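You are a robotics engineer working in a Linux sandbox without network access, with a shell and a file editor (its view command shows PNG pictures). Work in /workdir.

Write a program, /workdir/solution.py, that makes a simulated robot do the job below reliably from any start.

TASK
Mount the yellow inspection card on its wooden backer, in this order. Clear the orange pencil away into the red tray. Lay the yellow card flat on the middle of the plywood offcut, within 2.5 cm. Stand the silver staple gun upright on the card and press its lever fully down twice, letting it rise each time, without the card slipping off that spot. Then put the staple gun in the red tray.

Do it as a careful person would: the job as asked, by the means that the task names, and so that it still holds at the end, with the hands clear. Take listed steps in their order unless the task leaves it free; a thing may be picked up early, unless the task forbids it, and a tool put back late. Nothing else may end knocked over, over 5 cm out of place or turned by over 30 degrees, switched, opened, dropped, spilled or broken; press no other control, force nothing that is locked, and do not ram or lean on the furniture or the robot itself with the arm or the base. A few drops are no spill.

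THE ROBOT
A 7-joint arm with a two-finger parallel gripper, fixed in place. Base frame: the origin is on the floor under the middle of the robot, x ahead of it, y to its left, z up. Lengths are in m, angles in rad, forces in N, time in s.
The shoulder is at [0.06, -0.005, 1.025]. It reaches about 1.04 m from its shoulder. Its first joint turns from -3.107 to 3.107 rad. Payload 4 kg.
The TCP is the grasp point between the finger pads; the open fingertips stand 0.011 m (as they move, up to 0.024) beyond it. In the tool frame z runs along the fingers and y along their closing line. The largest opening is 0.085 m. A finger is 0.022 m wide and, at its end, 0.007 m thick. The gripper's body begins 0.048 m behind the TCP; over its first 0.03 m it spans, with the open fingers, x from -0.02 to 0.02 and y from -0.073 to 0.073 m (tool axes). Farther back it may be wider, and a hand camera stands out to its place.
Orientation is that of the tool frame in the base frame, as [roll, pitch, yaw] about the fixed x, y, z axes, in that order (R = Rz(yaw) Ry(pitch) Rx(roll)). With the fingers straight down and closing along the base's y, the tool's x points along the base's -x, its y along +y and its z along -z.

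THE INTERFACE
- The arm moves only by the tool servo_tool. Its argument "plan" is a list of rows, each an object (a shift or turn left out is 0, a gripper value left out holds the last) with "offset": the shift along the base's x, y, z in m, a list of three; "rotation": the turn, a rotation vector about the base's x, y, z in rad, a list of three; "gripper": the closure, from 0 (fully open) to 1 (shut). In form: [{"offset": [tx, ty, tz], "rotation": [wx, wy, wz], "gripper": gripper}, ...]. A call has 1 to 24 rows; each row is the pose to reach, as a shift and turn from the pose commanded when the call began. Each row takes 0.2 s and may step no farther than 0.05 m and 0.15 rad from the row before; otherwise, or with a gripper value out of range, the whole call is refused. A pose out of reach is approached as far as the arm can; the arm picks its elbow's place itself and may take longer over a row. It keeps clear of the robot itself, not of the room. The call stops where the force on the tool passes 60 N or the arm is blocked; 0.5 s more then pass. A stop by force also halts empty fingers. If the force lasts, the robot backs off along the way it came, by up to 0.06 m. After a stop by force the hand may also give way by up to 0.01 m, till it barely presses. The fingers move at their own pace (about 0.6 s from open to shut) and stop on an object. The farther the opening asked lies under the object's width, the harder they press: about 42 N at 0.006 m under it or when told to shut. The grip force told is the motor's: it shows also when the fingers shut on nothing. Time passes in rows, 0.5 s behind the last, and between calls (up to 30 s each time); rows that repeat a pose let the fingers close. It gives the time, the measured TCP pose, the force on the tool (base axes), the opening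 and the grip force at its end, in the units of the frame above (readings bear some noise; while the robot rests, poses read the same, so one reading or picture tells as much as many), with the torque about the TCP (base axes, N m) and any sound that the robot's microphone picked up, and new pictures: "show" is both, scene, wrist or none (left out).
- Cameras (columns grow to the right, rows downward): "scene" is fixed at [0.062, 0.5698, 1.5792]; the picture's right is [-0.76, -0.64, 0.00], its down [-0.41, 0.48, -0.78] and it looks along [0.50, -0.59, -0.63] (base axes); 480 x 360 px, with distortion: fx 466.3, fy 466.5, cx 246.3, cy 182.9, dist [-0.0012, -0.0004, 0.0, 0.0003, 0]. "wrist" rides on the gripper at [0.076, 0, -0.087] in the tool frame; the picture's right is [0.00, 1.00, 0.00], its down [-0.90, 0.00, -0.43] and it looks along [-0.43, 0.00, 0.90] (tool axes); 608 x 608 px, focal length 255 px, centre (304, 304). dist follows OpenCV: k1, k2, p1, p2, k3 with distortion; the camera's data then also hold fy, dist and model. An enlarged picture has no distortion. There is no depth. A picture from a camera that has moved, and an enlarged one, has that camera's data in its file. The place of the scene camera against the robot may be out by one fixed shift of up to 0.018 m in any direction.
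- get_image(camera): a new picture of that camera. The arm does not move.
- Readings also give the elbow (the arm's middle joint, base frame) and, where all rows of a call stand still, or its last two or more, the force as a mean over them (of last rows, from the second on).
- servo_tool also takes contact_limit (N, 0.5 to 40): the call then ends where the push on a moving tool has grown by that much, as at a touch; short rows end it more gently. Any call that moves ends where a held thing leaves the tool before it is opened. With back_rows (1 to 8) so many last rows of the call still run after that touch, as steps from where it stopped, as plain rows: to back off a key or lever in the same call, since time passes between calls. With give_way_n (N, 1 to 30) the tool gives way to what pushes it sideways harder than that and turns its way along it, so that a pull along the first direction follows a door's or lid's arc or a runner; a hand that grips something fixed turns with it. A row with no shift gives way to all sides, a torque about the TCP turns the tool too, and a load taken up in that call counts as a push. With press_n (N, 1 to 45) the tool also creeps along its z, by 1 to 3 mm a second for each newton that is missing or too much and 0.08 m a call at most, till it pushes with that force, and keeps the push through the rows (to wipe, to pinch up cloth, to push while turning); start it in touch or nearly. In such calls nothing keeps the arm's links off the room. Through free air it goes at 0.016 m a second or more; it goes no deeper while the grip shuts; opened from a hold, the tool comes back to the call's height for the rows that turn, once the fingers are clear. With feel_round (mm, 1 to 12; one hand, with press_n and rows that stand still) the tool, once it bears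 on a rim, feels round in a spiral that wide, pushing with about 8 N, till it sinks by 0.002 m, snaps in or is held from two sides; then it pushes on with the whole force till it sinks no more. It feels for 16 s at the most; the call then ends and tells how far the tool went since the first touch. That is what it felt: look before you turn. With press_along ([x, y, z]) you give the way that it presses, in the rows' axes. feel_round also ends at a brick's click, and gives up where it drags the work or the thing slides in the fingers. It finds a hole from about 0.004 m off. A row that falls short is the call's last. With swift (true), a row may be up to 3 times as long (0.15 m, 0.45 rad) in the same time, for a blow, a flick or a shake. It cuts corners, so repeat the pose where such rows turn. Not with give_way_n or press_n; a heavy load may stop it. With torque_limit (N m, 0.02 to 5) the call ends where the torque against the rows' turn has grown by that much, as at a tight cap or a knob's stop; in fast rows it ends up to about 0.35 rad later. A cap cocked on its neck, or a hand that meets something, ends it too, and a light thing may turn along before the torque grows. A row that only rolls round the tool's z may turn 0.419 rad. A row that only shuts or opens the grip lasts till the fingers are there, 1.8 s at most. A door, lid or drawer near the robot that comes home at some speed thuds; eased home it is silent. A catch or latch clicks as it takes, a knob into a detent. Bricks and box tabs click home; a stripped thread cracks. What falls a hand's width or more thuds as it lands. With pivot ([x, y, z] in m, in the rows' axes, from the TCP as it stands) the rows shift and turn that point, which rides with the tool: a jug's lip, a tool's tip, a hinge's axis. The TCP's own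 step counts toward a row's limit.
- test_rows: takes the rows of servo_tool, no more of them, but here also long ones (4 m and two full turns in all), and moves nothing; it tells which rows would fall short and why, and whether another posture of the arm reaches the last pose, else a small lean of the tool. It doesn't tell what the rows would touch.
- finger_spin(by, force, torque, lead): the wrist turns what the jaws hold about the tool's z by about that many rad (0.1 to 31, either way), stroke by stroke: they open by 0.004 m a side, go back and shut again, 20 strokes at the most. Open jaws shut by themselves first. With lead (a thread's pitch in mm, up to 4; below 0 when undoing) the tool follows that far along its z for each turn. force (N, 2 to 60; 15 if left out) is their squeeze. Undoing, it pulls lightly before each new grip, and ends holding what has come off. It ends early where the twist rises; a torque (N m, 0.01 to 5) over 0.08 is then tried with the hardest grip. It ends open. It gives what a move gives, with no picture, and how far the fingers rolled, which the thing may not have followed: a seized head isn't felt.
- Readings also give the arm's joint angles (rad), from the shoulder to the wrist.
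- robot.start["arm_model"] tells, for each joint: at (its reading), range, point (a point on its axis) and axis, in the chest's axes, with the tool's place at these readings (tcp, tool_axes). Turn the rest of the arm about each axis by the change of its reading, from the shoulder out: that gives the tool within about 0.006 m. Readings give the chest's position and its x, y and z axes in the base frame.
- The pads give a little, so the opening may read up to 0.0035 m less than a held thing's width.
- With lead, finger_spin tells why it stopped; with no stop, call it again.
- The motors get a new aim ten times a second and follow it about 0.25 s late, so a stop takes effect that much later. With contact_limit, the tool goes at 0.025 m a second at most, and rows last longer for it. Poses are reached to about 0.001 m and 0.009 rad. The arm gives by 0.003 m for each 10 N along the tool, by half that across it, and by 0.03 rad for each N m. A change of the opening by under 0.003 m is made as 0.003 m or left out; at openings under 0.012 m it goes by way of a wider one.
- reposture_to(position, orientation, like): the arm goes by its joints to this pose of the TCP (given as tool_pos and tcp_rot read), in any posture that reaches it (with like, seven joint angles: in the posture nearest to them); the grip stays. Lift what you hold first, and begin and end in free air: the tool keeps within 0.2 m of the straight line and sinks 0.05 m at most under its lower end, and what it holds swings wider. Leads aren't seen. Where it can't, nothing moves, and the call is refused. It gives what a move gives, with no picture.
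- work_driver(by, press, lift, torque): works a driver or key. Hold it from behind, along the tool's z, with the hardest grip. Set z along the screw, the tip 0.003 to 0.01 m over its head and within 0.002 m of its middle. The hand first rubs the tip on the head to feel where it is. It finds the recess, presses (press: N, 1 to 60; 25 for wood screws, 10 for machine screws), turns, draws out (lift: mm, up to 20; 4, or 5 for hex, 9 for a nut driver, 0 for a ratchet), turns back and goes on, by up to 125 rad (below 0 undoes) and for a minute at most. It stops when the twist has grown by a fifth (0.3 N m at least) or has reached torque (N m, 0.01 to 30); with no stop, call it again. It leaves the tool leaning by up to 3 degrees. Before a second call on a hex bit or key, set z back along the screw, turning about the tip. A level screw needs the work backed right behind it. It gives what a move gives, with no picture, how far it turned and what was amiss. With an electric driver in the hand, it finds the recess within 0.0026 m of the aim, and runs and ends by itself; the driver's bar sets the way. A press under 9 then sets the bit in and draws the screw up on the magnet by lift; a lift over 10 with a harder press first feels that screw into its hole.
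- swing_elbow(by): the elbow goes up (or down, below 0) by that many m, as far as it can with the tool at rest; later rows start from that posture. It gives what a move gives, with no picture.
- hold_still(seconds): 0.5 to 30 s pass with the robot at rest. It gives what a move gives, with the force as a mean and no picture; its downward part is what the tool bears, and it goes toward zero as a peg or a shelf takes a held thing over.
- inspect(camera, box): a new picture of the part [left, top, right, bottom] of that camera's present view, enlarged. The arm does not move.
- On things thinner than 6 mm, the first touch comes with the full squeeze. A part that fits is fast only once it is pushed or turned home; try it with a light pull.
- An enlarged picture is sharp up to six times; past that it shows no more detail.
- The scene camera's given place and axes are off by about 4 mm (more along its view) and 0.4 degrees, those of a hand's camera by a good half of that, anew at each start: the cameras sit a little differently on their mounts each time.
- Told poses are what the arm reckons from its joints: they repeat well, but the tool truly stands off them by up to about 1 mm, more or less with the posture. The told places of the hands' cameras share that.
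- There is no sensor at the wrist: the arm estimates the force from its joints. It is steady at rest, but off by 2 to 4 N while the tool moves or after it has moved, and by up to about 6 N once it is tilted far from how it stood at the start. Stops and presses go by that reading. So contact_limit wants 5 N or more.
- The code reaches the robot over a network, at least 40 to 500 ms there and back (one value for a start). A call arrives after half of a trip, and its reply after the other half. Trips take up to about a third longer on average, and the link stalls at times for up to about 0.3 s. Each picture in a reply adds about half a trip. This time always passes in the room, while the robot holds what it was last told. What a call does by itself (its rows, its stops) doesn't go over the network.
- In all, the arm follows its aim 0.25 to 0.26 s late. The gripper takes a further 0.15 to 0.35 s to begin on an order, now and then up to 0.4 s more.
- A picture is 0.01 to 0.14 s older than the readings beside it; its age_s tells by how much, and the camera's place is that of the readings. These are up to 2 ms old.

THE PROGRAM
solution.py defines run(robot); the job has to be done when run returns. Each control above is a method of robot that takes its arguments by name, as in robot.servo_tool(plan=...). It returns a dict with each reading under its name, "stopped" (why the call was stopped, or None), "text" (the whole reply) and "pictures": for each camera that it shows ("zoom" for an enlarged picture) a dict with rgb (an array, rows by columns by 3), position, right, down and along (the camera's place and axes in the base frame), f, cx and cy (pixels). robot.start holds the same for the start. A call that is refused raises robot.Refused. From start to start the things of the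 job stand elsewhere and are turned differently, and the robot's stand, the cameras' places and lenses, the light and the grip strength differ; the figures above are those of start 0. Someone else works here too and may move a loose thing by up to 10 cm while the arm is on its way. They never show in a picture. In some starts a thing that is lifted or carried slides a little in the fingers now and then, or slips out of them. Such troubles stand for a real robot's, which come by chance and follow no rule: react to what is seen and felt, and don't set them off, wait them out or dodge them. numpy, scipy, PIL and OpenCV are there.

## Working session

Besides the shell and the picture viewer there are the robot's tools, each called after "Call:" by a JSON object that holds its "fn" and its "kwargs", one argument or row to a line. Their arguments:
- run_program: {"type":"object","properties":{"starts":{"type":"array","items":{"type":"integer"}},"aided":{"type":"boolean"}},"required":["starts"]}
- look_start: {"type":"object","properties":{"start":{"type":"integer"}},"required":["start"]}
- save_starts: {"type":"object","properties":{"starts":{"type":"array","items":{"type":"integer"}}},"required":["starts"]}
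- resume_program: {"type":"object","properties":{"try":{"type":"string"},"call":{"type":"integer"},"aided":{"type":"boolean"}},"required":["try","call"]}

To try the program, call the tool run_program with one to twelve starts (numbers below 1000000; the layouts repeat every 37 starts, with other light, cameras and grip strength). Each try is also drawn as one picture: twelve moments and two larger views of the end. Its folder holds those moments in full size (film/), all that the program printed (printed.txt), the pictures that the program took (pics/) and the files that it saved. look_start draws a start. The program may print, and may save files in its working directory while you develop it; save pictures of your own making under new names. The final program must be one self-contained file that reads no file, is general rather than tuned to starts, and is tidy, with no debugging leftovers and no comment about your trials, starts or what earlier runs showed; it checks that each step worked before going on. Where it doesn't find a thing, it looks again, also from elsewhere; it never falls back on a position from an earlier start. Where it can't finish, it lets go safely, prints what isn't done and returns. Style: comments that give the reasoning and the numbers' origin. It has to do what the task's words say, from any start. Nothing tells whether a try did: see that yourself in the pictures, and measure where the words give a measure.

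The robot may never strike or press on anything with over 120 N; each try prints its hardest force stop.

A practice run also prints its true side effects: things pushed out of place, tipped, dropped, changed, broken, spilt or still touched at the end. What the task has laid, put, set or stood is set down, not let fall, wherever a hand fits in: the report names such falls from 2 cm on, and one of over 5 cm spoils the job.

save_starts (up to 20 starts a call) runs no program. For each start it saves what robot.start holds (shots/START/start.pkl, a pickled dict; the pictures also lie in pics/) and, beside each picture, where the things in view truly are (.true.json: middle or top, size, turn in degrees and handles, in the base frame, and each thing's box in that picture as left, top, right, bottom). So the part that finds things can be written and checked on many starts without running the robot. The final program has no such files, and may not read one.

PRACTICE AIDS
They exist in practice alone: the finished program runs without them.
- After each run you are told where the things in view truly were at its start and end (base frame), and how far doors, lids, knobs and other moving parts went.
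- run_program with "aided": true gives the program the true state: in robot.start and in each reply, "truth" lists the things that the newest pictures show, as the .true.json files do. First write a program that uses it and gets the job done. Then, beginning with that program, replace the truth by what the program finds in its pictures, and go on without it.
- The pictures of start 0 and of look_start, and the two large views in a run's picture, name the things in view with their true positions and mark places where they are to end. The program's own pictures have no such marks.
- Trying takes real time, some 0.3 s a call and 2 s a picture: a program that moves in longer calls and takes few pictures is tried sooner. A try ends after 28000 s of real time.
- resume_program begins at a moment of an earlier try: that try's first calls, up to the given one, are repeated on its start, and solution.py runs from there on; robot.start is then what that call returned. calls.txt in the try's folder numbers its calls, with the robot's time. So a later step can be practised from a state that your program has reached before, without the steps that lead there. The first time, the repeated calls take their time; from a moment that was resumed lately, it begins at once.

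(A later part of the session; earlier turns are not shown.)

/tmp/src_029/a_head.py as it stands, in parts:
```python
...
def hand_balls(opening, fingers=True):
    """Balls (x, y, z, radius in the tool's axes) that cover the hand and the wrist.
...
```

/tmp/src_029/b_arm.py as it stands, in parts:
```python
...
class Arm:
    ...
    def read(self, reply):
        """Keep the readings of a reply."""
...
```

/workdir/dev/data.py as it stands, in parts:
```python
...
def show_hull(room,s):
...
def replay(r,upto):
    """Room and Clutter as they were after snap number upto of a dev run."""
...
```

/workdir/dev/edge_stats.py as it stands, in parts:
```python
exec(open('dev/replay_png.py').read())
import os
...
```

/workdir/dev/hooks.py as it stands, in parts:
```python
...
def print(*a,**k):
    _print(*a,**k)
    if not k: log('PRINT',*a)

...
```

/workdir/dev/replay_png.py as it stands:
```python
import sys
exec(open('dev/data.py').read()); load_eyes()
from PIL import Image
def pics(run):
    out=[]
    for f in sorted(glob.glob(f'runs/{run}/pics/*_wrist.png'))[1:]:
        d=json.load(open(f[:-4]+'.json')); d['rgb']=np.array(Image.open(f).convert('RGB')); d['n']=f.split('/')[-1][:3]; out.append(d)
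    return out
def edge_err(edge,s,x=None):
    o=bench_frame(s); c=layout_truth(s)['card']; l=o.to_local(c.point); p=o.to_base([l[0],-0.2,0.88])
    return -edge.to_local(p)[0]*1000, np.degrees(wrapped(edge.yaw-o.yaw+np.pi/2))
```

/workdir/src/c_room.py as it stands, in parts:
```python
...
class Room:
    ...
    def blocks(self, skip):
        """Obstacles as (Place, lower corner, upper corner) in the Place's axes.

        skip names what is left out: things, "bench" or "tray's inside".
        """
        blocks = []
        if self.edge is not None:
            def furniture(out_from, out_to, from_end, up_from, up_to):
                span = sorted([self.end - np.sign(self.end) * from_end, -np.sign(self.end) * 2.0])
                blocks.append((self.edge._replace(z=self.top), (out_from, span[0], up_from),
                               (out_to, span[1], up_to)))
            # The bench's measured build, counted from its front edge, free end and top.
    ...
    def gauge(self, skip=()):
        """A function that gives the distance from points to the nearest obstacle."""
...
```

```bash
cd /workdir && sed -n 1,75p runs/033_start5031/log.txt | cut -c1-230; echo ......; sed -n '/put_gun_away t/,$p' runs/033_start5031/log.txt | cut -c1-230
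```

```text
reposture True [-0.39  0.04  0.5   1.38 -0.02  1.72 -2.26] -> [-0.54 -0.18  0.05  1.4   0.01  1.42 -0.01]
snap 1 t 7.2 survey () w 0.0852
reposture True [-0.54 -0.18  0.05  1.4   0.01  1.42 -0.01] -> [-0.01 -0.18 -0.    1.4  -0.    1.42  0.01]
snap 2 t 9.7 survey () w 0.0852
reposture True [-0.01 -0.18 -0.    1.4  -0.    1.42  0.01] -> [ 0.58 -0.18 -0.01  1.4  -0.01  1.42  0.01]
snap 3 t 12.2 survey () w 0.0852
   edge 3 0.03 shift -5 turn -0.1 [ 0.6342 -0.2482  0.8787]
   tray ok [0.7895 0.2196 0.8787] 175 share 0.74 n 201 doubt 1.4 err [ 1.7 -2.5 -1.3] -0.3 tilt None
   plywood ok [ 0.4196 -0.0671  0.8787] 68 share 0.94 n 198 doubt 1.2 err [-1.6 -1.1 -1.3] -0.4 tilt 0
   card ok [ 0.6342 -0.1932  0.8787] -0 share 0.91 n 272 doubt 1.2 err [-0.8  0.8 -1.3] -0.0 tilt 0 edge 55
   pencil ok [ 0.4195 -0.0666  0.8967] 90 share 0.95 n 191 doubt 1.9 err [-2.2 -0.5 -1.3] 0.2 tilt 0
   gun ok [ 0.6172 -0.0375  0.8787] 241 share 0.90 n 329 doubt 1.0 err [-1.4 -0.6 -1.3] 0.5 tilt 0
search missing []
route [ 0.5892 -0.1864  1.1779] cost 0.0 gap 0.0543 n 24 cpu 0.0
snap 4 t 25.5 survey () w 0.0852
route [ 0.5811 -0.1318  1.2579] cost 0.0349 gap 0.05 n 8 cpu 0.0
snap 5 t 29.3 survey () w 0.0852
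route [0.5816 0.0156 1.272 ] cost 0.0138 gap 0.0291 n 12 cpu 0.0
snap 6 t 34.0 survey () w 0.0852
route [0.6596 0.1456 1.1537] cost 0.0 gap 0.0272 n 12 cpu 0.1
snap 7 t 38.6 locate ('tray',) w 0.0852
   tray ok [0.7911 0.219  0.8787] 175 share 0.89 n 101 doubt 1.0 moved 2 err [ 0.1 -2.  -1.3] -0.5 tilt 0
route [ 0.3564 -0.0889  1.1025] cost 0.0 gap 0.0404 n 20 cpu 0.0
snap 8 t 45.2 locate ('pencil',) w 0.0852
   pencil ok [ 0.4193 -0.0682  0.8967] 90 share 0.95 n 117 doubt 1.3 moved 2 err [-0.6 -0.7 -1.3] 0.0 tilt 0
STEP move_pencil t 45.2
route [ 0.4193 -0.0682  1.0287] cost 0.0 gap 0.1006 n 12 cpu 0.0
snap 9 t 50.1 _w/move_pencil/hover_over ('pencil',) w 0.0852
   pencil ok [ 0.42   -0.0668  0.8967] 90 share 0.95 n 117 doubt 1.1 moved 2 err [-2.   0.  -1.3] 0.1 tilt 0
route [ 0.42   -0.0668  1.0287] cost 0.0 gap 0.1002 n 4 cpu 0.0
feel [ 0.4201 -0.0665  1.0288] -> [ 0.42   -0.0668  0.9437] got [ 0.4198 -0.0669  0.9438] False F [-1.2  0.4  1.4] w 0.0452 q [ 0.26  0.28  0.57  1.93 -0.18  0.98  1.96]
t 63.4 [ 0.4201 -0.0671  0.9196] F [-1.9 -0.6  2.6] w 0.0452 stopped in row 3: the force on the tool changed by as much as was aske []
t 64.5 [ 0.4202 -0.0672  0.9196] F [-2.2 -0.8  3.1] w 0.0452 stopped in row 3: the force on the tool changed by as much as was aske []
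feel [ 0.4198 -0.0669  0.9438] -> [ 0.42   -0.0668  0.8937] got [ 0.4202 -0.0672  0.9196] True F [-2.2 -0.8  3.1] w 0.0452 q [ 0.27  0.32  0.59  1.97 -0.22  0.91  2.  ]
felt pencil z 0.8976 top 0.8806
route [0.794  0.2486 1.0173] cost 0.891 gap 0.0086 n 31 cpu 0.8
snap 10 t 80.3 _w/move_pencil/carry ('tray',) w 0.014
   tray MISS [0.7911 0.2189 0.8806] 175 share 0.74 n 25 doubt 30.0 err [ 0.1 -2.   0.6] -0.5 tilt 0
route [0.794  0.2486 1.0173] cost 0.9414 gap 0.0086 n 10 cpu 0.6
feel [0.7929 0.2483 1.0176] -> [0.794  0.2486 0.9523] got [0.7946 0.2488 0.9512] False F [-1.9 -0.9  1.9] w 0.014 q [ 0.34  1.17  0.16  0.2  -0.16  1.51  2.74]
t 96.6 [0.7944 0.248  0.9193] F [-2.  -0.6  2.1] w 0.014 stopped in row 9: the force on the tool changed by as much as was aske []
t 99.0 [0.7934 0.2484 0.9112] F [-2.2 -1.5  2.9] w 0.014 stopped in row 9: the force on the tool changed by as much as was aske []
t 100.5 [0.793  0.2482 0.911 ] F [-2.3 -1.8  3. ] w 0.014 stopped in row 5: the force on the tool changed by as much as was aske []
feel [0.7946 0.2488 0.9512] -> [0.794  0.2486 0.9023] got [0.793  0.2482 0.911 ] True F [-2.3 -1.8  3. ] w 0.014 q [ 0.35  1.12  0.15  0.44 -0.14  1.32  2.76]
set down dz -0.0213 w 0.014
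route [0.6942 0.1793 1.0641] cost 0.2153 gap 0.0169 n 21 cpu 0.2
snap 11 t 113.2 locate ('pencil',) w 0.0852
   pencil ok [0.7991 0.2505 0.8846] 174 share 0.90 n 115 doubt 1.9 moved 6 err [-2.   2.   0.6] -0.1 tilt 0
route [ 0.5707 -0.1718  1.0865] cost 0.0 gap 0.0337 n 23 cpu 0.2
elbow off 0.071 -> 0.0587 tcp moved 0.0006 dt 1.1 [ 0.45  0.35  0.66  1.4  -0.31  1.23  0.49]
elbow off 0.0811 -> 0.0499 tcp moved 0.0001 dt 1.4 [-0.05  0.5   0.51  1.12 -0.25  1.48  0.18]
snap 12 t 123.4 locate ('card',) w 0.0852
   edge 1 0.012 shift 0 turn 0.0 [ 0.6342 -0.2482  0.8806]
   card ok [ 0.6348 -0.1932  0.8806] -0 share 0.95 n 107 doubt 0.8 moved 1 err [-0.2  0.8  0.6] -0.0 tilt 0 edge 55
STEP slide_card_to_edge t 123.4
route [ 0.6348 -0.1782  0.9978] cost 0.0 gap 0.0347 n 8 cpu 0.0
snap 13 t 130.5 slide_card_to_edge/drag_card/hover_over ('card',) w 0.0852
   edge 1 0.012 none
   card ok [ 0.6346 -0.1936  0.8806] -0 share 0.95 n 107 doubt 0.7 moved 0 err [-0.4  0.4  0.6] -0.1 tilt 0 edge 55
feel [ 0.634  -0.179   0.9981] -> [ 0.6346 -0.1786  0.9328] got [ 0.6348 -0.1784  0.9326] False F [-1.1  0.2  1.5] w 0.0 q [-0.11  0.81  0.44  1.04 -0.32  1.36  0.19]
t 144.7 [ 0.6352 -0.1778  0.9067] F [-1.3  0.4  2.3] w 0.0 stopped in row 5: the force on the tool changed by as much as was aske []
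t 146.0 [ 0.6355 -0.1782  0.9066] F [-1.4  0.8  1.8] w 0.0 stopped in row 4: the force on the tool changed by as much as was aske []
feel [ 0.6348 -0.1784  0.9326] -> [ 0.6346 -0.1786  0.8928] got [ 0.6355 -0.1782  0.9066] True F [-1.4  0.8  1.8] w 0.0 q [-0.11  0.83  0.43  1.09 -0.32  1.29  0.2 ]
snap 14 t 146.0 slide_card_to_edge/drag_card/touch_card ('card',) w 0.0
   edge 1 0.012 none
   card ok [ 0.6362 -0.1943  0.8806] 0 share 0.90 n 51 doubt 0.6 moved 2 err [0.2 0.7 0.6] 0.0 tilt 0 edge 54
felt card z 0.8794 top 0.8804
route [ 0.5746 -0.2059  1.0862] cost 0.0 gap 0.0866 n 8 cpu 0.0
snap 15 t 158.8 locate ('card',) w 0.0852
   edge 1 0.012 shift 1 turn 0.0 [ 0.6342 -0.2492  0.8804]
   card ok [ 0.6354 -0.231   0.8804] 0 share 0.94 n 106 doubt 0.8 moved 1 err [-0.6  1.   0.4] 0.0 tilt 0 edge 18
route [ 0.3565 -0.0894  1.0862] cost 0.0 gap 0.0886 n 16 cpu 0.0
snap 16 t 168.4 locate ('plywood',) w 0.0852
   plywood ok [ 0.4195 -0.0676  0.8804] 68 share 0.94 n 116 doubt 0.8 moved 1 err [-1.1 -0.9  0.4] -0.3 tilt 0
route [ 0.5733 -0.2061  1.0862] cost 0.0 gap 0.0883 n 16 cpu 0.0
......
STEP put_gun_away t 322.0
route [ 0.4295 -0.0641  1.0825] cost 0.0 gap 0.0454 n 8 cpu 0.0
snap 29 t 327.2 put_gun_away/move_gun/hover_over ('gun',) w 0.0852
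   gun ok [ 0.4355 -0.0478  0.9014] 247 share 0.92 n 115 doubt 0.8 moved 1 err [ 0.  -0.6  0.4] -0.0 tilt 0
route [ 0.4289 -0.0632  1.0825] cost 0.0 gap 0.0447 n 4 cpu 0.0
feel [ 0.4286 -0.064   1.0826] -> [ 0.4289 -0.0632  0.9875] got [ 0.4285 -0.0632  0.987 ] False F [-2. -2.  3.] w 0.0705 q [-0.56  0.27  0.07  1.91 -0.61  1.17 -1.05]
route [0.7587 0.2004 1.0455] cost 0.165 gap 0.0179 n 53 cpu 0.4
elbow off 0.0606 -> 0.0556 tcp moved 0.0004 dt 1.0 [-0.27  0.35 -0.48  1.73  0.58  1.48  0.76]
elbow off 0.0631 -> 0.0631 tcp moved 0.0002 dt 1.0 [-0.25  0.23 -0.82  1.69  0.69  1.02  1.98]
elbow off 0.0922 -> 0.0465 tcp moved 0.0004 dt 1.6 [ 0.09  0.33 -0.43  1.53  0.58  0.95  2.21]
snap 30 t 366.8 put_gun_away/move_gun/carry ('tray',) w 0.0384
   tray MISS [0.7892 0.2183 0.8804] 175 share 0.85 n 40 doubt 30.0 err [-0.  -1.7  0.4] -0.3 tilt 0
feel [0.7589 0.2002 1.0454] -> [0.7587 0.2004 0.9905] got [0.7583 0.1996 0.9906] False F [-1.6 -0.7 -6.1] w 0.0384 q [ 0.2   0.75 -0.37  1.12  0.66  0.9   2.32]
t 374.4 [0.7578 0.2015 0.9723] F [-2.9 -0.5 -1.4] w 0.038 stopped in row 12: the force on the tool changed by as much as was ask []
t 375.8 [0.7579 0.2009 0.9725] F [-3.6 -0.9 -2.9] w 0.038 stopped in row 4: the force on the tool changed by as much as was aske []
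feel [0.7583 0.1996 0.9906] -> [0.7587 0.2004 0.9405] got [0.7579 0.2009 0.9725] True F [-3.6 -0.9 -2.9] w 0.038 q [ 0.21  0.76 -0.35  1.17  0.69  0.84  2.27]
set down dz 0.002 w 0.038
route [0.6839 0.1141 1.1285] cost 0.0 gap 0.0255 n 16 cpu 0.0
snap 31 t 387.9 locate ('gun',) w 0.0852
   gun ok [0.7728 0.2022 0.8844] 175 share 0.90 n 112 doubt 1.2 moved 3 err [ 1.4 -2.1  0.4] -0.4 tilt 0
route [0.6591 0.1439 1.1554] cost 0.0 gap 0.033 n 4 cpu 0.0
snap 32 t 391.1 locate ('tray', 'pencil') w 0.0852
   tray ok [0.7897 0.2184 0.8804] 175 share 0.83 n 94 doubt 1.0 moved 1 err [-0.5 -2.4  0.4] -0.2 tilt 0
   pencil ok [0.8019 0.2506 0.8844] 174 share 0.84 n 107 doubt 2.3 moved 2 err [0.8 2.4 0.4] -0.1 tilt 0
route [0.653  0.1335 1.1212] cost 0.0 gap 0.0417 n 4 cpu 0.0
snap 33 t 394.4 locate ('gun',) w 0.0852
   gun ok [0.7727 0.2024 0.8844] 174 share 0.90 n 112 doubt 1.2 moved 0 err [ 1.5 -2.3  0.4] -0.8 tilt 0
route [ 0.3672 -0.0879  1.1042] cost 0.0 gap 0.0557 n 20 cpu 0.0
snap 34 t 401.1 locate ('card', 'plywood') w 0.0852
   plywood ok [ 0.421  -0.0686  0.8804] 67 share 0.91 n 78 doubt 1.0 moved 2 err [ 0.  -1.   0.4] 0.4 tilt 0
   card ok [ 0.4293 -0.0649  0.8984] 46 share 0.93 n 104 doubt 0.9 moved 1 err [-0.4  0.6  0.4] 0.4 tilt 0 edge 184
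PRINT Done.
```

```bash
cd /workdir && python3 - <<'E'
import glob,json
from PIL import Image, ImageDraw
L=[('032_start5031','019'),('032_start5031','053'),('032_start5031','120'),('032_start5031','133'),('032_start5031','290'),('032_start5031','300')]
M=Image.new('RGB',(608*3,440*2))
for i,(r,n) in enumerate(L):
    im=Image.open(f'runs/{r}/pics/{n}_wrist.png').convert('RGB').crop((0,0,608,440))
    ImageDraw.Draw(im).text((4,4),n,fill=(0,255,255))
    M.paste(im,(608*(i%3),440*(i//3)))
    print(n,json.load(open(f'runs/{r}/pics/{n}_wrist.json')))
M.save('/tmp/m.png')
E
```

```text
019 {'position': [0.6767, 0.1862, 1.2586], 'right': [0.709, -0.6896, 0.1477], 'down': [-0.7034, -0.7066, 0.0775], 'along': [0.051, -0.1587, -0.986], 'f': 255.1, 'cx': 304.0, 'cy': 304.0, 'age_s': 0.11}
053 {'position': [0.8339, 0.2315, 1.1235], 'right': [-0.0562, -0.9859, -0.1578], 'down': [-0.9948, 0.0419, 0.0925], 'along': [-0.0847, 0.1622, -0.9832], 'f': 255.1, 'cx': 304.0, 'cy': 304.0, 'age_s': 0.14}
120 {'position': [0.8326, 0.2313, 1.1224], 'right': [-0.0589, -0.9879, -0.1433], 'down': [-0.9926, 0.0428, 0.1133], 'along': [-0.1059, 0.149, -0.9832], 'f': 255.1, 'cx': 304.0, 'cy': 304.0, 'age_s': 0.119}
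133 {'position': [0.7058, 0.2198, 1.1708], 'right': [0.3249, -0.9457, -0.0073], 'down': [-0.9447, -0.3249, 0.0429], 'along': [-0.043, -0.007, -0.9991], 'f': 255.1, 'cx': 304.0, 'cy': 304.0, 'age_s': 0.129}
290 {'position': [0.7926, 0.1994, 1.155], 'right': [-0.0771, -0.997, -0.0027], 'down': [-0.9961, 0.0769, 0.0432], 'along': [-0.0428, 0.0061, -0.9991], 'f': 255.1, 'cx': 304.0, 'cy': 304.0, 'age_s': 0.143}
300 {'position': [0.6685, 0.1714, 1.2267], 'right': [-0.2254, -0.9626, -0.1509], 'down': [-0.9731, 0.2148, 0.0831], 'along': [-0.0476, 0.1656, -0.9851], 'f': 255.1, 'cx': 304.0, 'cy': 304.0, 'age_s': 0.136}
```

View /tmp/m.png

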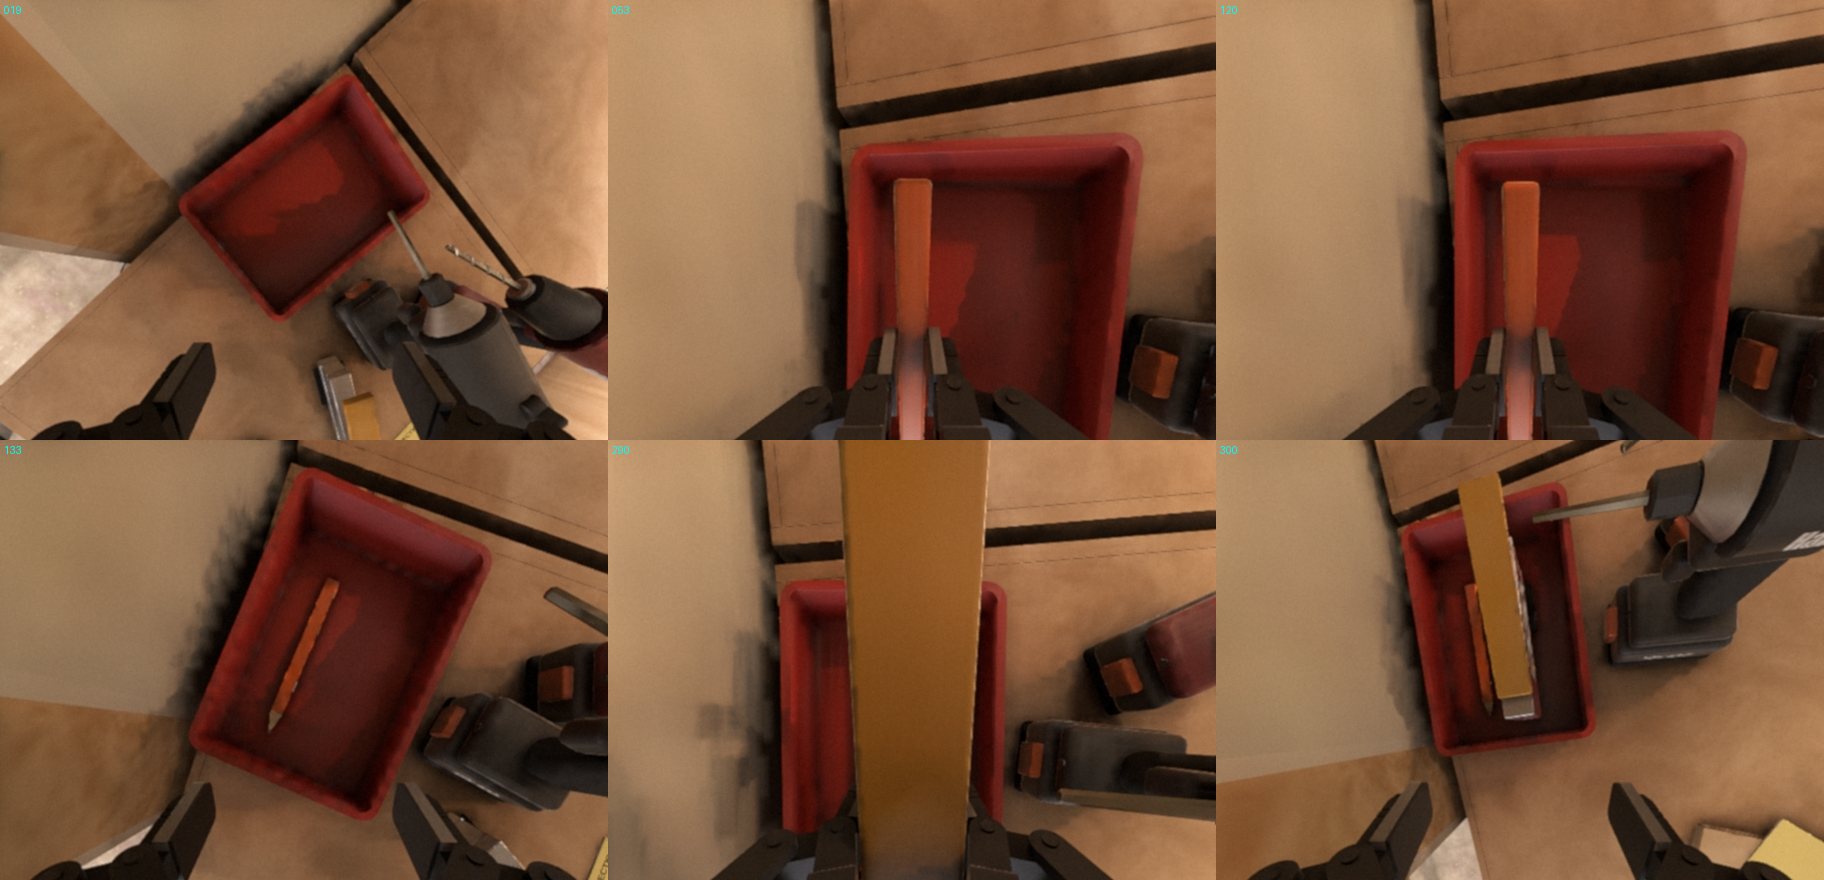

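```bash
cd /workdir && python3 - <<'E'
exec(open('dev/replay_png.py').read())
def ray(n,u,v):
    d=json.load(open(f'runs/032_start5031/pics/{n}_wrist.json'))
    r=np.array(d['along'])+(u-304)/d['f']*np.array(d['right'])+(v-304)/d['f']*np.array(d['down']); return np.array(d['position']),r/np.linalg.norm(r)
rs=[ray('019',389,212),ray('300',1533-1216,519-440),ray('133',546,592-440)]
A=sum(np.eye(3)-np.outer(r,r) for p,r in rs); b=sum((np.eye(3)-np.outer(r,r))@p for p,r in rs); tip=np.linalg.solve(A,b); print('tip',tip,[np.linalg.norm(np.cross(tip-p,r)) for p,r in rs])
room,c,D=replay('runs/033_start5031',29)
ch=np.array([0.759,0.084,1.088]); L=np.linspace(0,1.1,12)[:,None]*(tip-ch)+ch
corner,cell,field=room.clutter
print('clutter dist along bit',np.round(ndimage.map_coordinates(field,((L-corner)/cell).T,order=1,cval=1)*1000))
for k,lo,op in ((10,0.911,0.014),(30,0.9725,0.038)):
    d=pickle.load(open(f'runs/033_start5031/v{k:03d}.pkl','rb')); p,R=d['pose']; B=hand_balls(op)
    for z in np.linspace(p[2],lo,6):
        H=np.r_[p[:2],z]+B[:,:3]@R.T; dist=np.linalg.norm(H[:,None]-L[None,:11],axis=-1).min(1)-B[:,3]
        print(k,round(z,3),'true gap',round(dist.min()*1000),'ball',B[dist.argmin()].round(3),'model',round((room.gauge(('gun','pencil','bench',"tray's inside"))(H)-B[:,3]).min()*1000))
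cv2.imwrite('/tmp/h.png',cv2.resize(show_hull(room,5031),None,fx=2,fy=2,interpolation=0))
E
```

```text
tip [0.7730108  0.16213892 1.08707677] [np.float64(0.0003139296981912875), np.float64(0.0003092695667768301), np.float64(6.431579809870596e-06)]
clutter dist along bit [ 0.  0.  0.  1.  5.  5.  8. 15. 22. 30. 38. 46.]
10 1.018 true gap 16 ball [-0.007 -0.051 -0.073  0.012] model 9
10 0.997 true gap 27 ball [-0.007 -0.051 -0.073  0.012] model 9
10 0.975 true gap 34 ball [ 0.     0.    -0.145  0.045] model 9
10 0.954 true gap 31 ball [ 0.     0.    -0.145  0.045] model 9
10 0.932 true gap 33 ball [ 0.     0.    -0.145  0.045] model 9
10 0.911 true gap 34 ball [ 0.     0.    -0.19   0.045] model 9
30 1.045 true gap 19 ball [-0.007 -0.039 -0.028  0.011] model 36
30 1.031 true gap 28 ball [-0.007 -0.039 -0.028  0.011] model 39
30 1.016 true gap 33 ball [-0.007 -0.048 -0.056  0.011] model 42
30 1.002 true gap 35 ball [-0.038  0.    -0.1    0.021] model 43
30 0.987 true gap 32 ball [-0.038  0.    -0.1    0.021] model 40
30 0.972 true gap 32 ball [-0.038  0.    -0.1    0.021] model 33
```

View /tmp/h.png

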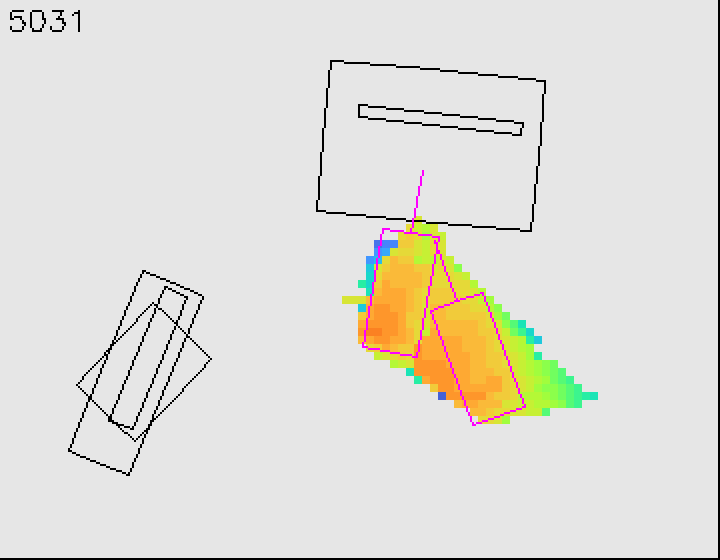

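```bash
cd /workdir; ls; ls dev src; wc -l src/*; cat dev/build.sh
```

```text
__pycache__
dev
pics
runs
shots
solution.py
src
start0
view
dev:
base.py
build.sh
data.py
edge_stats.py
exp_drop.py
exp_lay.py
exp_room.py
exp_survey.py
exp_survey2.py
exp_turn.py
fake.py
hooks.py
hooks_eyes.py
kin.py
meas.py
mkhulls.py
mont.py
replay_png.py
show.py
summ.py
summ2.py
summ3.py
summ4.py
synth.py
t1.py
t2.py
t3.py
t4.py
t_cal.py
t_col.py
t_fit.py
t_hull.py
t_look.py
t_pencil.py
t_prof.py
t_search.py
t_slide.py
truth_eyes.py

src:
a_head.py
b_arm.py
c_room.py
d_eyes.py
e_job.py
  178 src/a_head.py
  140 src/b_arm.py
  216 src/c_room.py
  498 src/d_eyes.py
  859 src/e_job.py
 1891 total
#!/bin/bash
cd /workdir
case $1 in
truth) cat src/a_head.py src/b_arm.py src/c_room.py dev/truth_eyes.py src/e_job.py dev/hooks.py > solution.py;;
dev) cat src/a_head.py src/b_arm.py src/c_room.py src/d_eyes.py src/e_job.py dev/hooks_eyes.py dev/hooks.py > solution.py;;
final) cat src/a_head.py src/b_arm.py src/c_room.py src/d_eyes.py src/e_job.py > solution.py;;
esac
python3 -m py_compile solution.py
```

```bash
cd /workdir; cat src/a_head.py src/b_arm.py
```

```text
"""Mount the yellow inspection card on its plywood backer.

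The pencil goes into the tray. The card is wider than the jaws open, so it is slid
over the bench's edge, taken by its faces and laid on the plywood. The staple gun
is stood on it, fired twice and put in the tray.

Every place comes from the wrist camera (an outline of known size is fitted to the
pictures) and every height is confirmed by touch. Each step is a loop: look, act,
look again. That also covers things that were moved meanwhile or that slipped.
Units are m, rad and N; places are in the robot's base frame.
"""
from collections import Counter, namedtuple
from contextlib import suppress

import cv2
import numpy as np
from scipy import ndimage, optimize
from scipy.spatial.transform import Rotation

UP = np.array([0.0, 0.0, 1.0])

# Measured sizes of the things: length, width, height.
PENCIL = (0.204, 0.014, 0.008)    # its 154 mm orange part, and room for the point at either end
CARD = (0.140, 0.100, 0.003)
PLYWOOD = (0.243, 0.080, 0.018)
TRAY = (0.269, 0.189, 0.060)
TRAY_FLOOR = (0.236, 0.156, 0.004)
GUN = (0.180, 0.030, 0.100)
SIZES = {"pencil": PENCIL, "card": CARD, "plywood": PLYWOOD, "tray": TRAY, "gun": GUN}

# The gun in its own axes (u towards the nose, h up from its sole).
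LEVER_FRONT = (0.070, 0.110)      # (u, h) of the two ends of the raised lever's top
LEVER_REAR = (-0.089, 0.144)
GUN_BLOCKS = [                    # u from, u to, half width, h to
    (-0.090, 0.090, 0.015, 0.100),    # frame
    (-0.080, -0.020, 0.025, 0.008),   # rubber foot
    (0.020, 0.072, 0.015, 0.122),     # the sloping lever, as three steps
    (-0.030, 0.020, 0.015, 0.133),
    (-0.090, -0.030, 0.015, 0.144)]

OPEN = 0.085                      # the largest opening of the jaws


class GiveUp(Exception):
    """The job cannot be carried on; the message says why."""


# ------------------------------------------------------------------ geometry

def heading(angle):
    return np.array([np.cos(angle), np.sin(angle), 0.0])


def about(axis, angle):
    return Rotation.from_rotvec(np.asarray(axis, float) * angle).as_matrix()


def wrapped(angle, period=2 * np.pi):
    return (angle + period / 2) % period - period / 2


def flat_distance(a, b):
    return float(np.hypot(a[0] - b[0], a[1] - b[1]))


def grid(*axes):
    """All combinations of the given coordinates, one point per row."""
    return np.stack(np.meshgrid(*axes, indexing="ij"), -1).reshape(-1, len(axes))


class Place(namedtuple("Place", "x y z yaw")):
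    """Where a thing rests: the middle of its underside and the way its length points."""

    @property
    def point(self):
        return np.array(self[:3])

    def to_base(self, local):
        return np.asarray(local, float) @ about(UP, self.yaw).T + self.point

    def to_local(self, points):
        return (np.asarray(points, float) - self.point) @ about(UP, self.yaw)

    def shifted(self, along=0.0, across=0.0, up=0.0, turn=0.0):
        return Place(*self.to_base([along, across, up]), self.yaw + turn)

    def matches(self, other):
        """Whether two sightings agree within twice the camera's error of up to 6 mm."""
        return flat_distance(self, other) < 0.012 and abs(wrapped(self.yaw - other.yaw)) < 0.15


class Pose(namedtuple("Pose", "p R")):
    """The TCP's position and the tool's axes (the columns of R)."""

    def moved(self, shift):
        return Pose(self.p + shift, self.R)

    def raised(self, height):
        return self.moved(UP * height)

    def angle_to(self, other):
        return Rotation.from_matrix(other.R @ self.R.T).magnitude()


def downward(camera_side, lean=0.0):
    """Fingers down and the camera (tool x) towards the heading camera_side.

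    A positive lean tips the wrist towards the camera's side.
    """
    return about(UP, camera_side) @ about([0, 1, 0], lean) @ np.diag([1.0, -1.0, -1.0])


def sideways(direction, roll):
    """Level fingers along a heading, one above the other.

    roll is +1 or -1: the camera is then on the left or on the right.
    """
    return about(UP, direction) @ np.array([[0, 0, 1], [roll, 0, 0], [0, roll, 0]], float)


def between(a, b, step, turn):
    """Evenly spaced poses after a up to b, as arrays of positions and axes."""
    rotation = Rotation.from_matrix(b.R @ a.R.T).as_rotvec()
    count = max(1, np.linalg.norm(b.p - a.p) / step, np.linalg.norm(rotation) / turn)
    t = np.linspace(0, 1, int(np.ceil(count)) + 1)[1:, None]
    return a.p + t * (b.p - a.p), Rotation.from_rotvec(t * rotation).as_matrix() @ a.R


def fingertip(opening):
    """How far the fingertips stand beyond the TCP.

    They swing on 57.5 mm links, from 11 mm (open) to 24 mm (shut).
    """
    return np.sqrt(0.0575 ** 2 - (opening / 2 - 0.0057) ** 2) - 0.033


def lowest_tip(R, opening):
    """From the TCP to the middle of the fingertips' lowest edge, for a tool with the axes R."""
    half = np.array([0.011, opening / 2 + 0.007])
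    return R @ [*(-half * np.clip(R[2, :2] * 20, -1, 1)), fingertip(opening)]


def hand_balls(opening, fingers=True):
    """Balls (x, y, z, radius in the tool's axes) that cover the hand and the wrist.

    Fingers, knuckles and camera follow the robot's data; the rest is measured in pictures.
    """
    tip, pad = fingertip(opening), opening / 2
    balls = [(0, 0, -0.105, 0.040), (0, 0, -0.145, 0.045), (0, 0, -0.19, 0.045),
             (0, 0, -0.23, 0.045), (0, 0, -0.27, 0.045), (0, 0, -0.309, 0.047),
             (0.086, 0, -0.102, 0.024),                     # the camera
             (-0.038, 0, -0.100, 0.021)]                    # the box opposite it
    for side in (-1, 1):
        balls.append((0.064, side * 0.028, -0.152, 0.026))  # the white module
        for x in (-0.007, 0.007):
            balls += [(x, side * (0.050 + 0.08 * opening), -0.070 - 0.2 * opening, 0.012),
                      (x, side * (0.035 + 0.33 * opening), -0.050 - 0.15 * opening, 0.011),
                      (x, side * (pad + 0.020), tip - 0.051, 0.011)]
            if fingers:
                balls += [(x, side * (pad + 0.0065), tip - 0.022, 0.007),
                          (x, side * (pad + 0.0035), tip - 0.004, 0.004)]
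    return np.array(balls)


def outline(size, spacing=0.025):
    """Points round the underside of a block of this size, in its own axes."""
    xs, ys = (np.linspace(-s / 2, s / 2, int(np.ceil(s / spacing)) + 1) for s in size[:2])
    return np.vstack([grid(xs, ys[[0, -1]], [0.0]), grid(xs[[0, -1]], ys[1:-1], [0.0])])


GUN_POINTS = np.vstack([
    outline(GUN, 0.03),                               # sole
    outline(GUN, 0.03) + [0, 0, 0.07],                # top bar
    grid([-0.08, -0.02], [-0.025, 0.025], [0]),       # rubber foot
    grid([0.09], [-0.015, 0.015], [0.1]),             # top of the nose
    grid([-0.09], [-0.015, 0.015], [0.144])])         # end of the lever


# ------------------------------------------------------------------ the arm

class Arm:
    """The robot's calls, its newest readings and its postures."""

    def __init__(self, robot):
        self.robot = robot
        self.read(robot.start)
        model = robot.start["arm_model"]
        joints = np.array(model["point"])
        self.shoulder = np.array(robot.start["chest position"]) + [*joints[0, :2], joints[1, 2]]
        self.upper_arm = np.linalg.norm(joints[3] - joints[1])
        self.forearm = np.linalg.norm(joints[5] - joints[3])
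        self.hand = np.linalg.norm(np.array(model["tcp"]) - joints[5])
        # Plans stay 0.1 rad inside the joints' ranges, and 0.3 rad away from a
        # stretched elbow or wrist, where small tool moves need large joint moves.
        self.low, self.high = np.array(model["range"]).T + [[0.1], [-0.1]]
        self.low[[3, 5]] = 0.3

    def read(self, reply):
        """Keep the readings of a reply."""
        self.pose = Pose(np.array(reply["tool_pos"]),
                         Rotation.from_euler("xyz", reply["tcp_rot"]).as_matrix())
        self.joints = np.array(reply["joint angles"])
        self.elbow = np.array(reply["elbow"])
        self.opening = reply["gripper_width"]
        self.force = np.array(reply["wrist_force"])
        self.stopped = reply["stopped"]

    def bearing(self, point):
        return np.arctan2(*(point - self.shoulder)[1::-1])

    def postures(self, p, R):
        """Joint angles, elbows and wrists for tool poses, with the elbow straight up.

        The joints turn about z, y, -z, y, -z, y, -z of the stretched arm. Their
        offsets of about a centimetre are left out: this only serves for planning.
        """
        wrist = p - self.hand * R[:, :, 2]
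        x, y, z = (wrist - self.shoulder).T
        a, b = self.upper_arm, self.forearm
        bend = (x * x + y * y + z * z - a * a - b * b) / (2 * a * b)
        q = np.zeros((len(p), 7))
        q[:, 0] = np.arctan2(y, x)
        q[:, 3] = np.arccos(np.clip(bend, -1, 1)) - np.maximum(bend - 1, 0)
        q[:, 1] = (np.arctan2(np.hypot(x, y), z)
                   - np.arctan2(b * np.sin(q[:, 3]), a + b * np.cos(q[:, 3])))
        upper = Rotation.from_euler("ZY", q[:, :2]).as_matrix()
        lower = Rotation.from_euler("ZY", np.c_[q[:, 0], q[:, 1] + q[:, 3]]).as_matrix()
        rest = lower.transpose(0, 2, 1) @ R * [-1, -1, 1]
        q[:, 4] = -np.arctan2(rest[:, 1, 2], rest[:, 0, 2])
        q[:, 5] = np.arccos(np.clip(rest[:, 2, 2], -1, 1))
        q[:, 6] = -np.arctan2(rest[:, 2, 1], -rest[:, 2, 0])
        return q, self.shoulder + a * upper[:, :, 2], wrist

    def posture(self, pose):
        return self.postures(pose.p[None], pose.R[None])[0][0]

    def reaching(self, pose):
        """The pose with its wrist leant back towards the robot as far as the reach requires."""
        axis = heading(self.bearing(pose.p) - np.pi / 2)
        stretch = abs(self.upper_arm + self.forearm * np.exp(1j * (self.low[3] + 0.1)))
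        for lean in np.arange(0, 0.6, 0.02):
            R = about(axis, lean) @ pose.R
            if np.linalg.norm(pose.p - self.hand * R[:, 2] - self.shoulder) < stretch:
                break
        return Pose(pose.p, R)

    def reposture(self, pose):
        """Go to a pose by the joints, into the posture that the plans assume."""
        try:
            self.read(self.robot.reposture_to(
                position=pose.p.tolist(),
                orientation=Rotation.from_matrix(pose.R).as_euler("xyz").tolist(),
                like=self.posture(pose).tolist()))
        except self.robot.Refused:
            return False
        return not self.stopped

    def raise_elbow(self):
        """The servo lets the elbow drift sideways; the plans have it straight up."""
        wanted = self.postures(self.pose.p[None], self.pose.R[None])[1][0]
        if np.linalg.norm(wanted - self.elbow) > 0.06:
            rise = max(wanted[2] - self.elbow[2], 0) + 0.01
            with suppress(self.robot.Refused):
                self.read(self.robot.swing_elbow(by=float(rise)))

    def servo(self, shifts, rotations=None, opening=None, **options):
        """One servo_tool call; the rows count from the present commanded pose."""
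        plan = [{"offset": [float(v) for v in shift]} for shift in shifts]
        for i, row in enumerate(plan):
            if rotations is not None:
                row["rotation"] = [float(v) for v in rotations[i]]
            if opening is not None:
                row["gripper"] = float(np.clip(1 - opening / OPEN, 0, 1))
        self.read(self.robot.servo_tool(plan=plan, **options))
        return not self.stopped

    def follow(self, poses, step=0.025, **options):
        """Go through these poses in straight legs, 12 rows a call. False if stopped.

        A row may step 0.05 m and 0.15 rad; half that shift cuts corners less.
        """
        legs = [between(a, b, step, 0.14) for a, b in zip([self.pose] + poses, poses)]
        p, R = (np.concatenate(part) for part in zip(*legs))
        for first in range(0, len(p), 12):
            start, rows = self.pose, slice(first, first + 12)
            if not self.servo(p[rows] - start.p,
                              Rotation.from_matrix(R[rows] @ start.R.T).as_rotvec(), **options):
                return False
            aim = Pose(p[rows][-1], R[rows][-1])
            if np.linalg.norm(self.pose.p - aim.p) > 0.008 or self.pose.angle_to(aim) > 0.05:
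                # The servo chose an elbow that ran a joint into its end.
                if "contact_limit" in options or not self.reposture(aim):
                    return False
            elif step > 0.02:
                self.raise_elbow()
        return True

    def feel(self, goal, step=0.002, springy=False):
        """Creep towards a pose. True if something was touched on the way.

        6 N is just above the force reading's error, and 2 mm a row keeps the push
        that builds up during the arm's 0.25 s lag under about 10 N more. A stop is
        only believed when it comes twice at one place, unless the thing is springy.
        """
        for again in range(6):
            start = self.pose.p
            self.follow([goal], min(step, 0.002) if again else step, contact_limit=6)
            if not self.stopped:
                return False
            if springy or again and np.linalg.norm(self.pose.p - start) < 0.002:
                break
        return True

    def grip(self, opening):
        """Set the opening and wait a second, till the fingers have got there."""
        self.servo(np.zeros((5, 3)), opening=opening)
```

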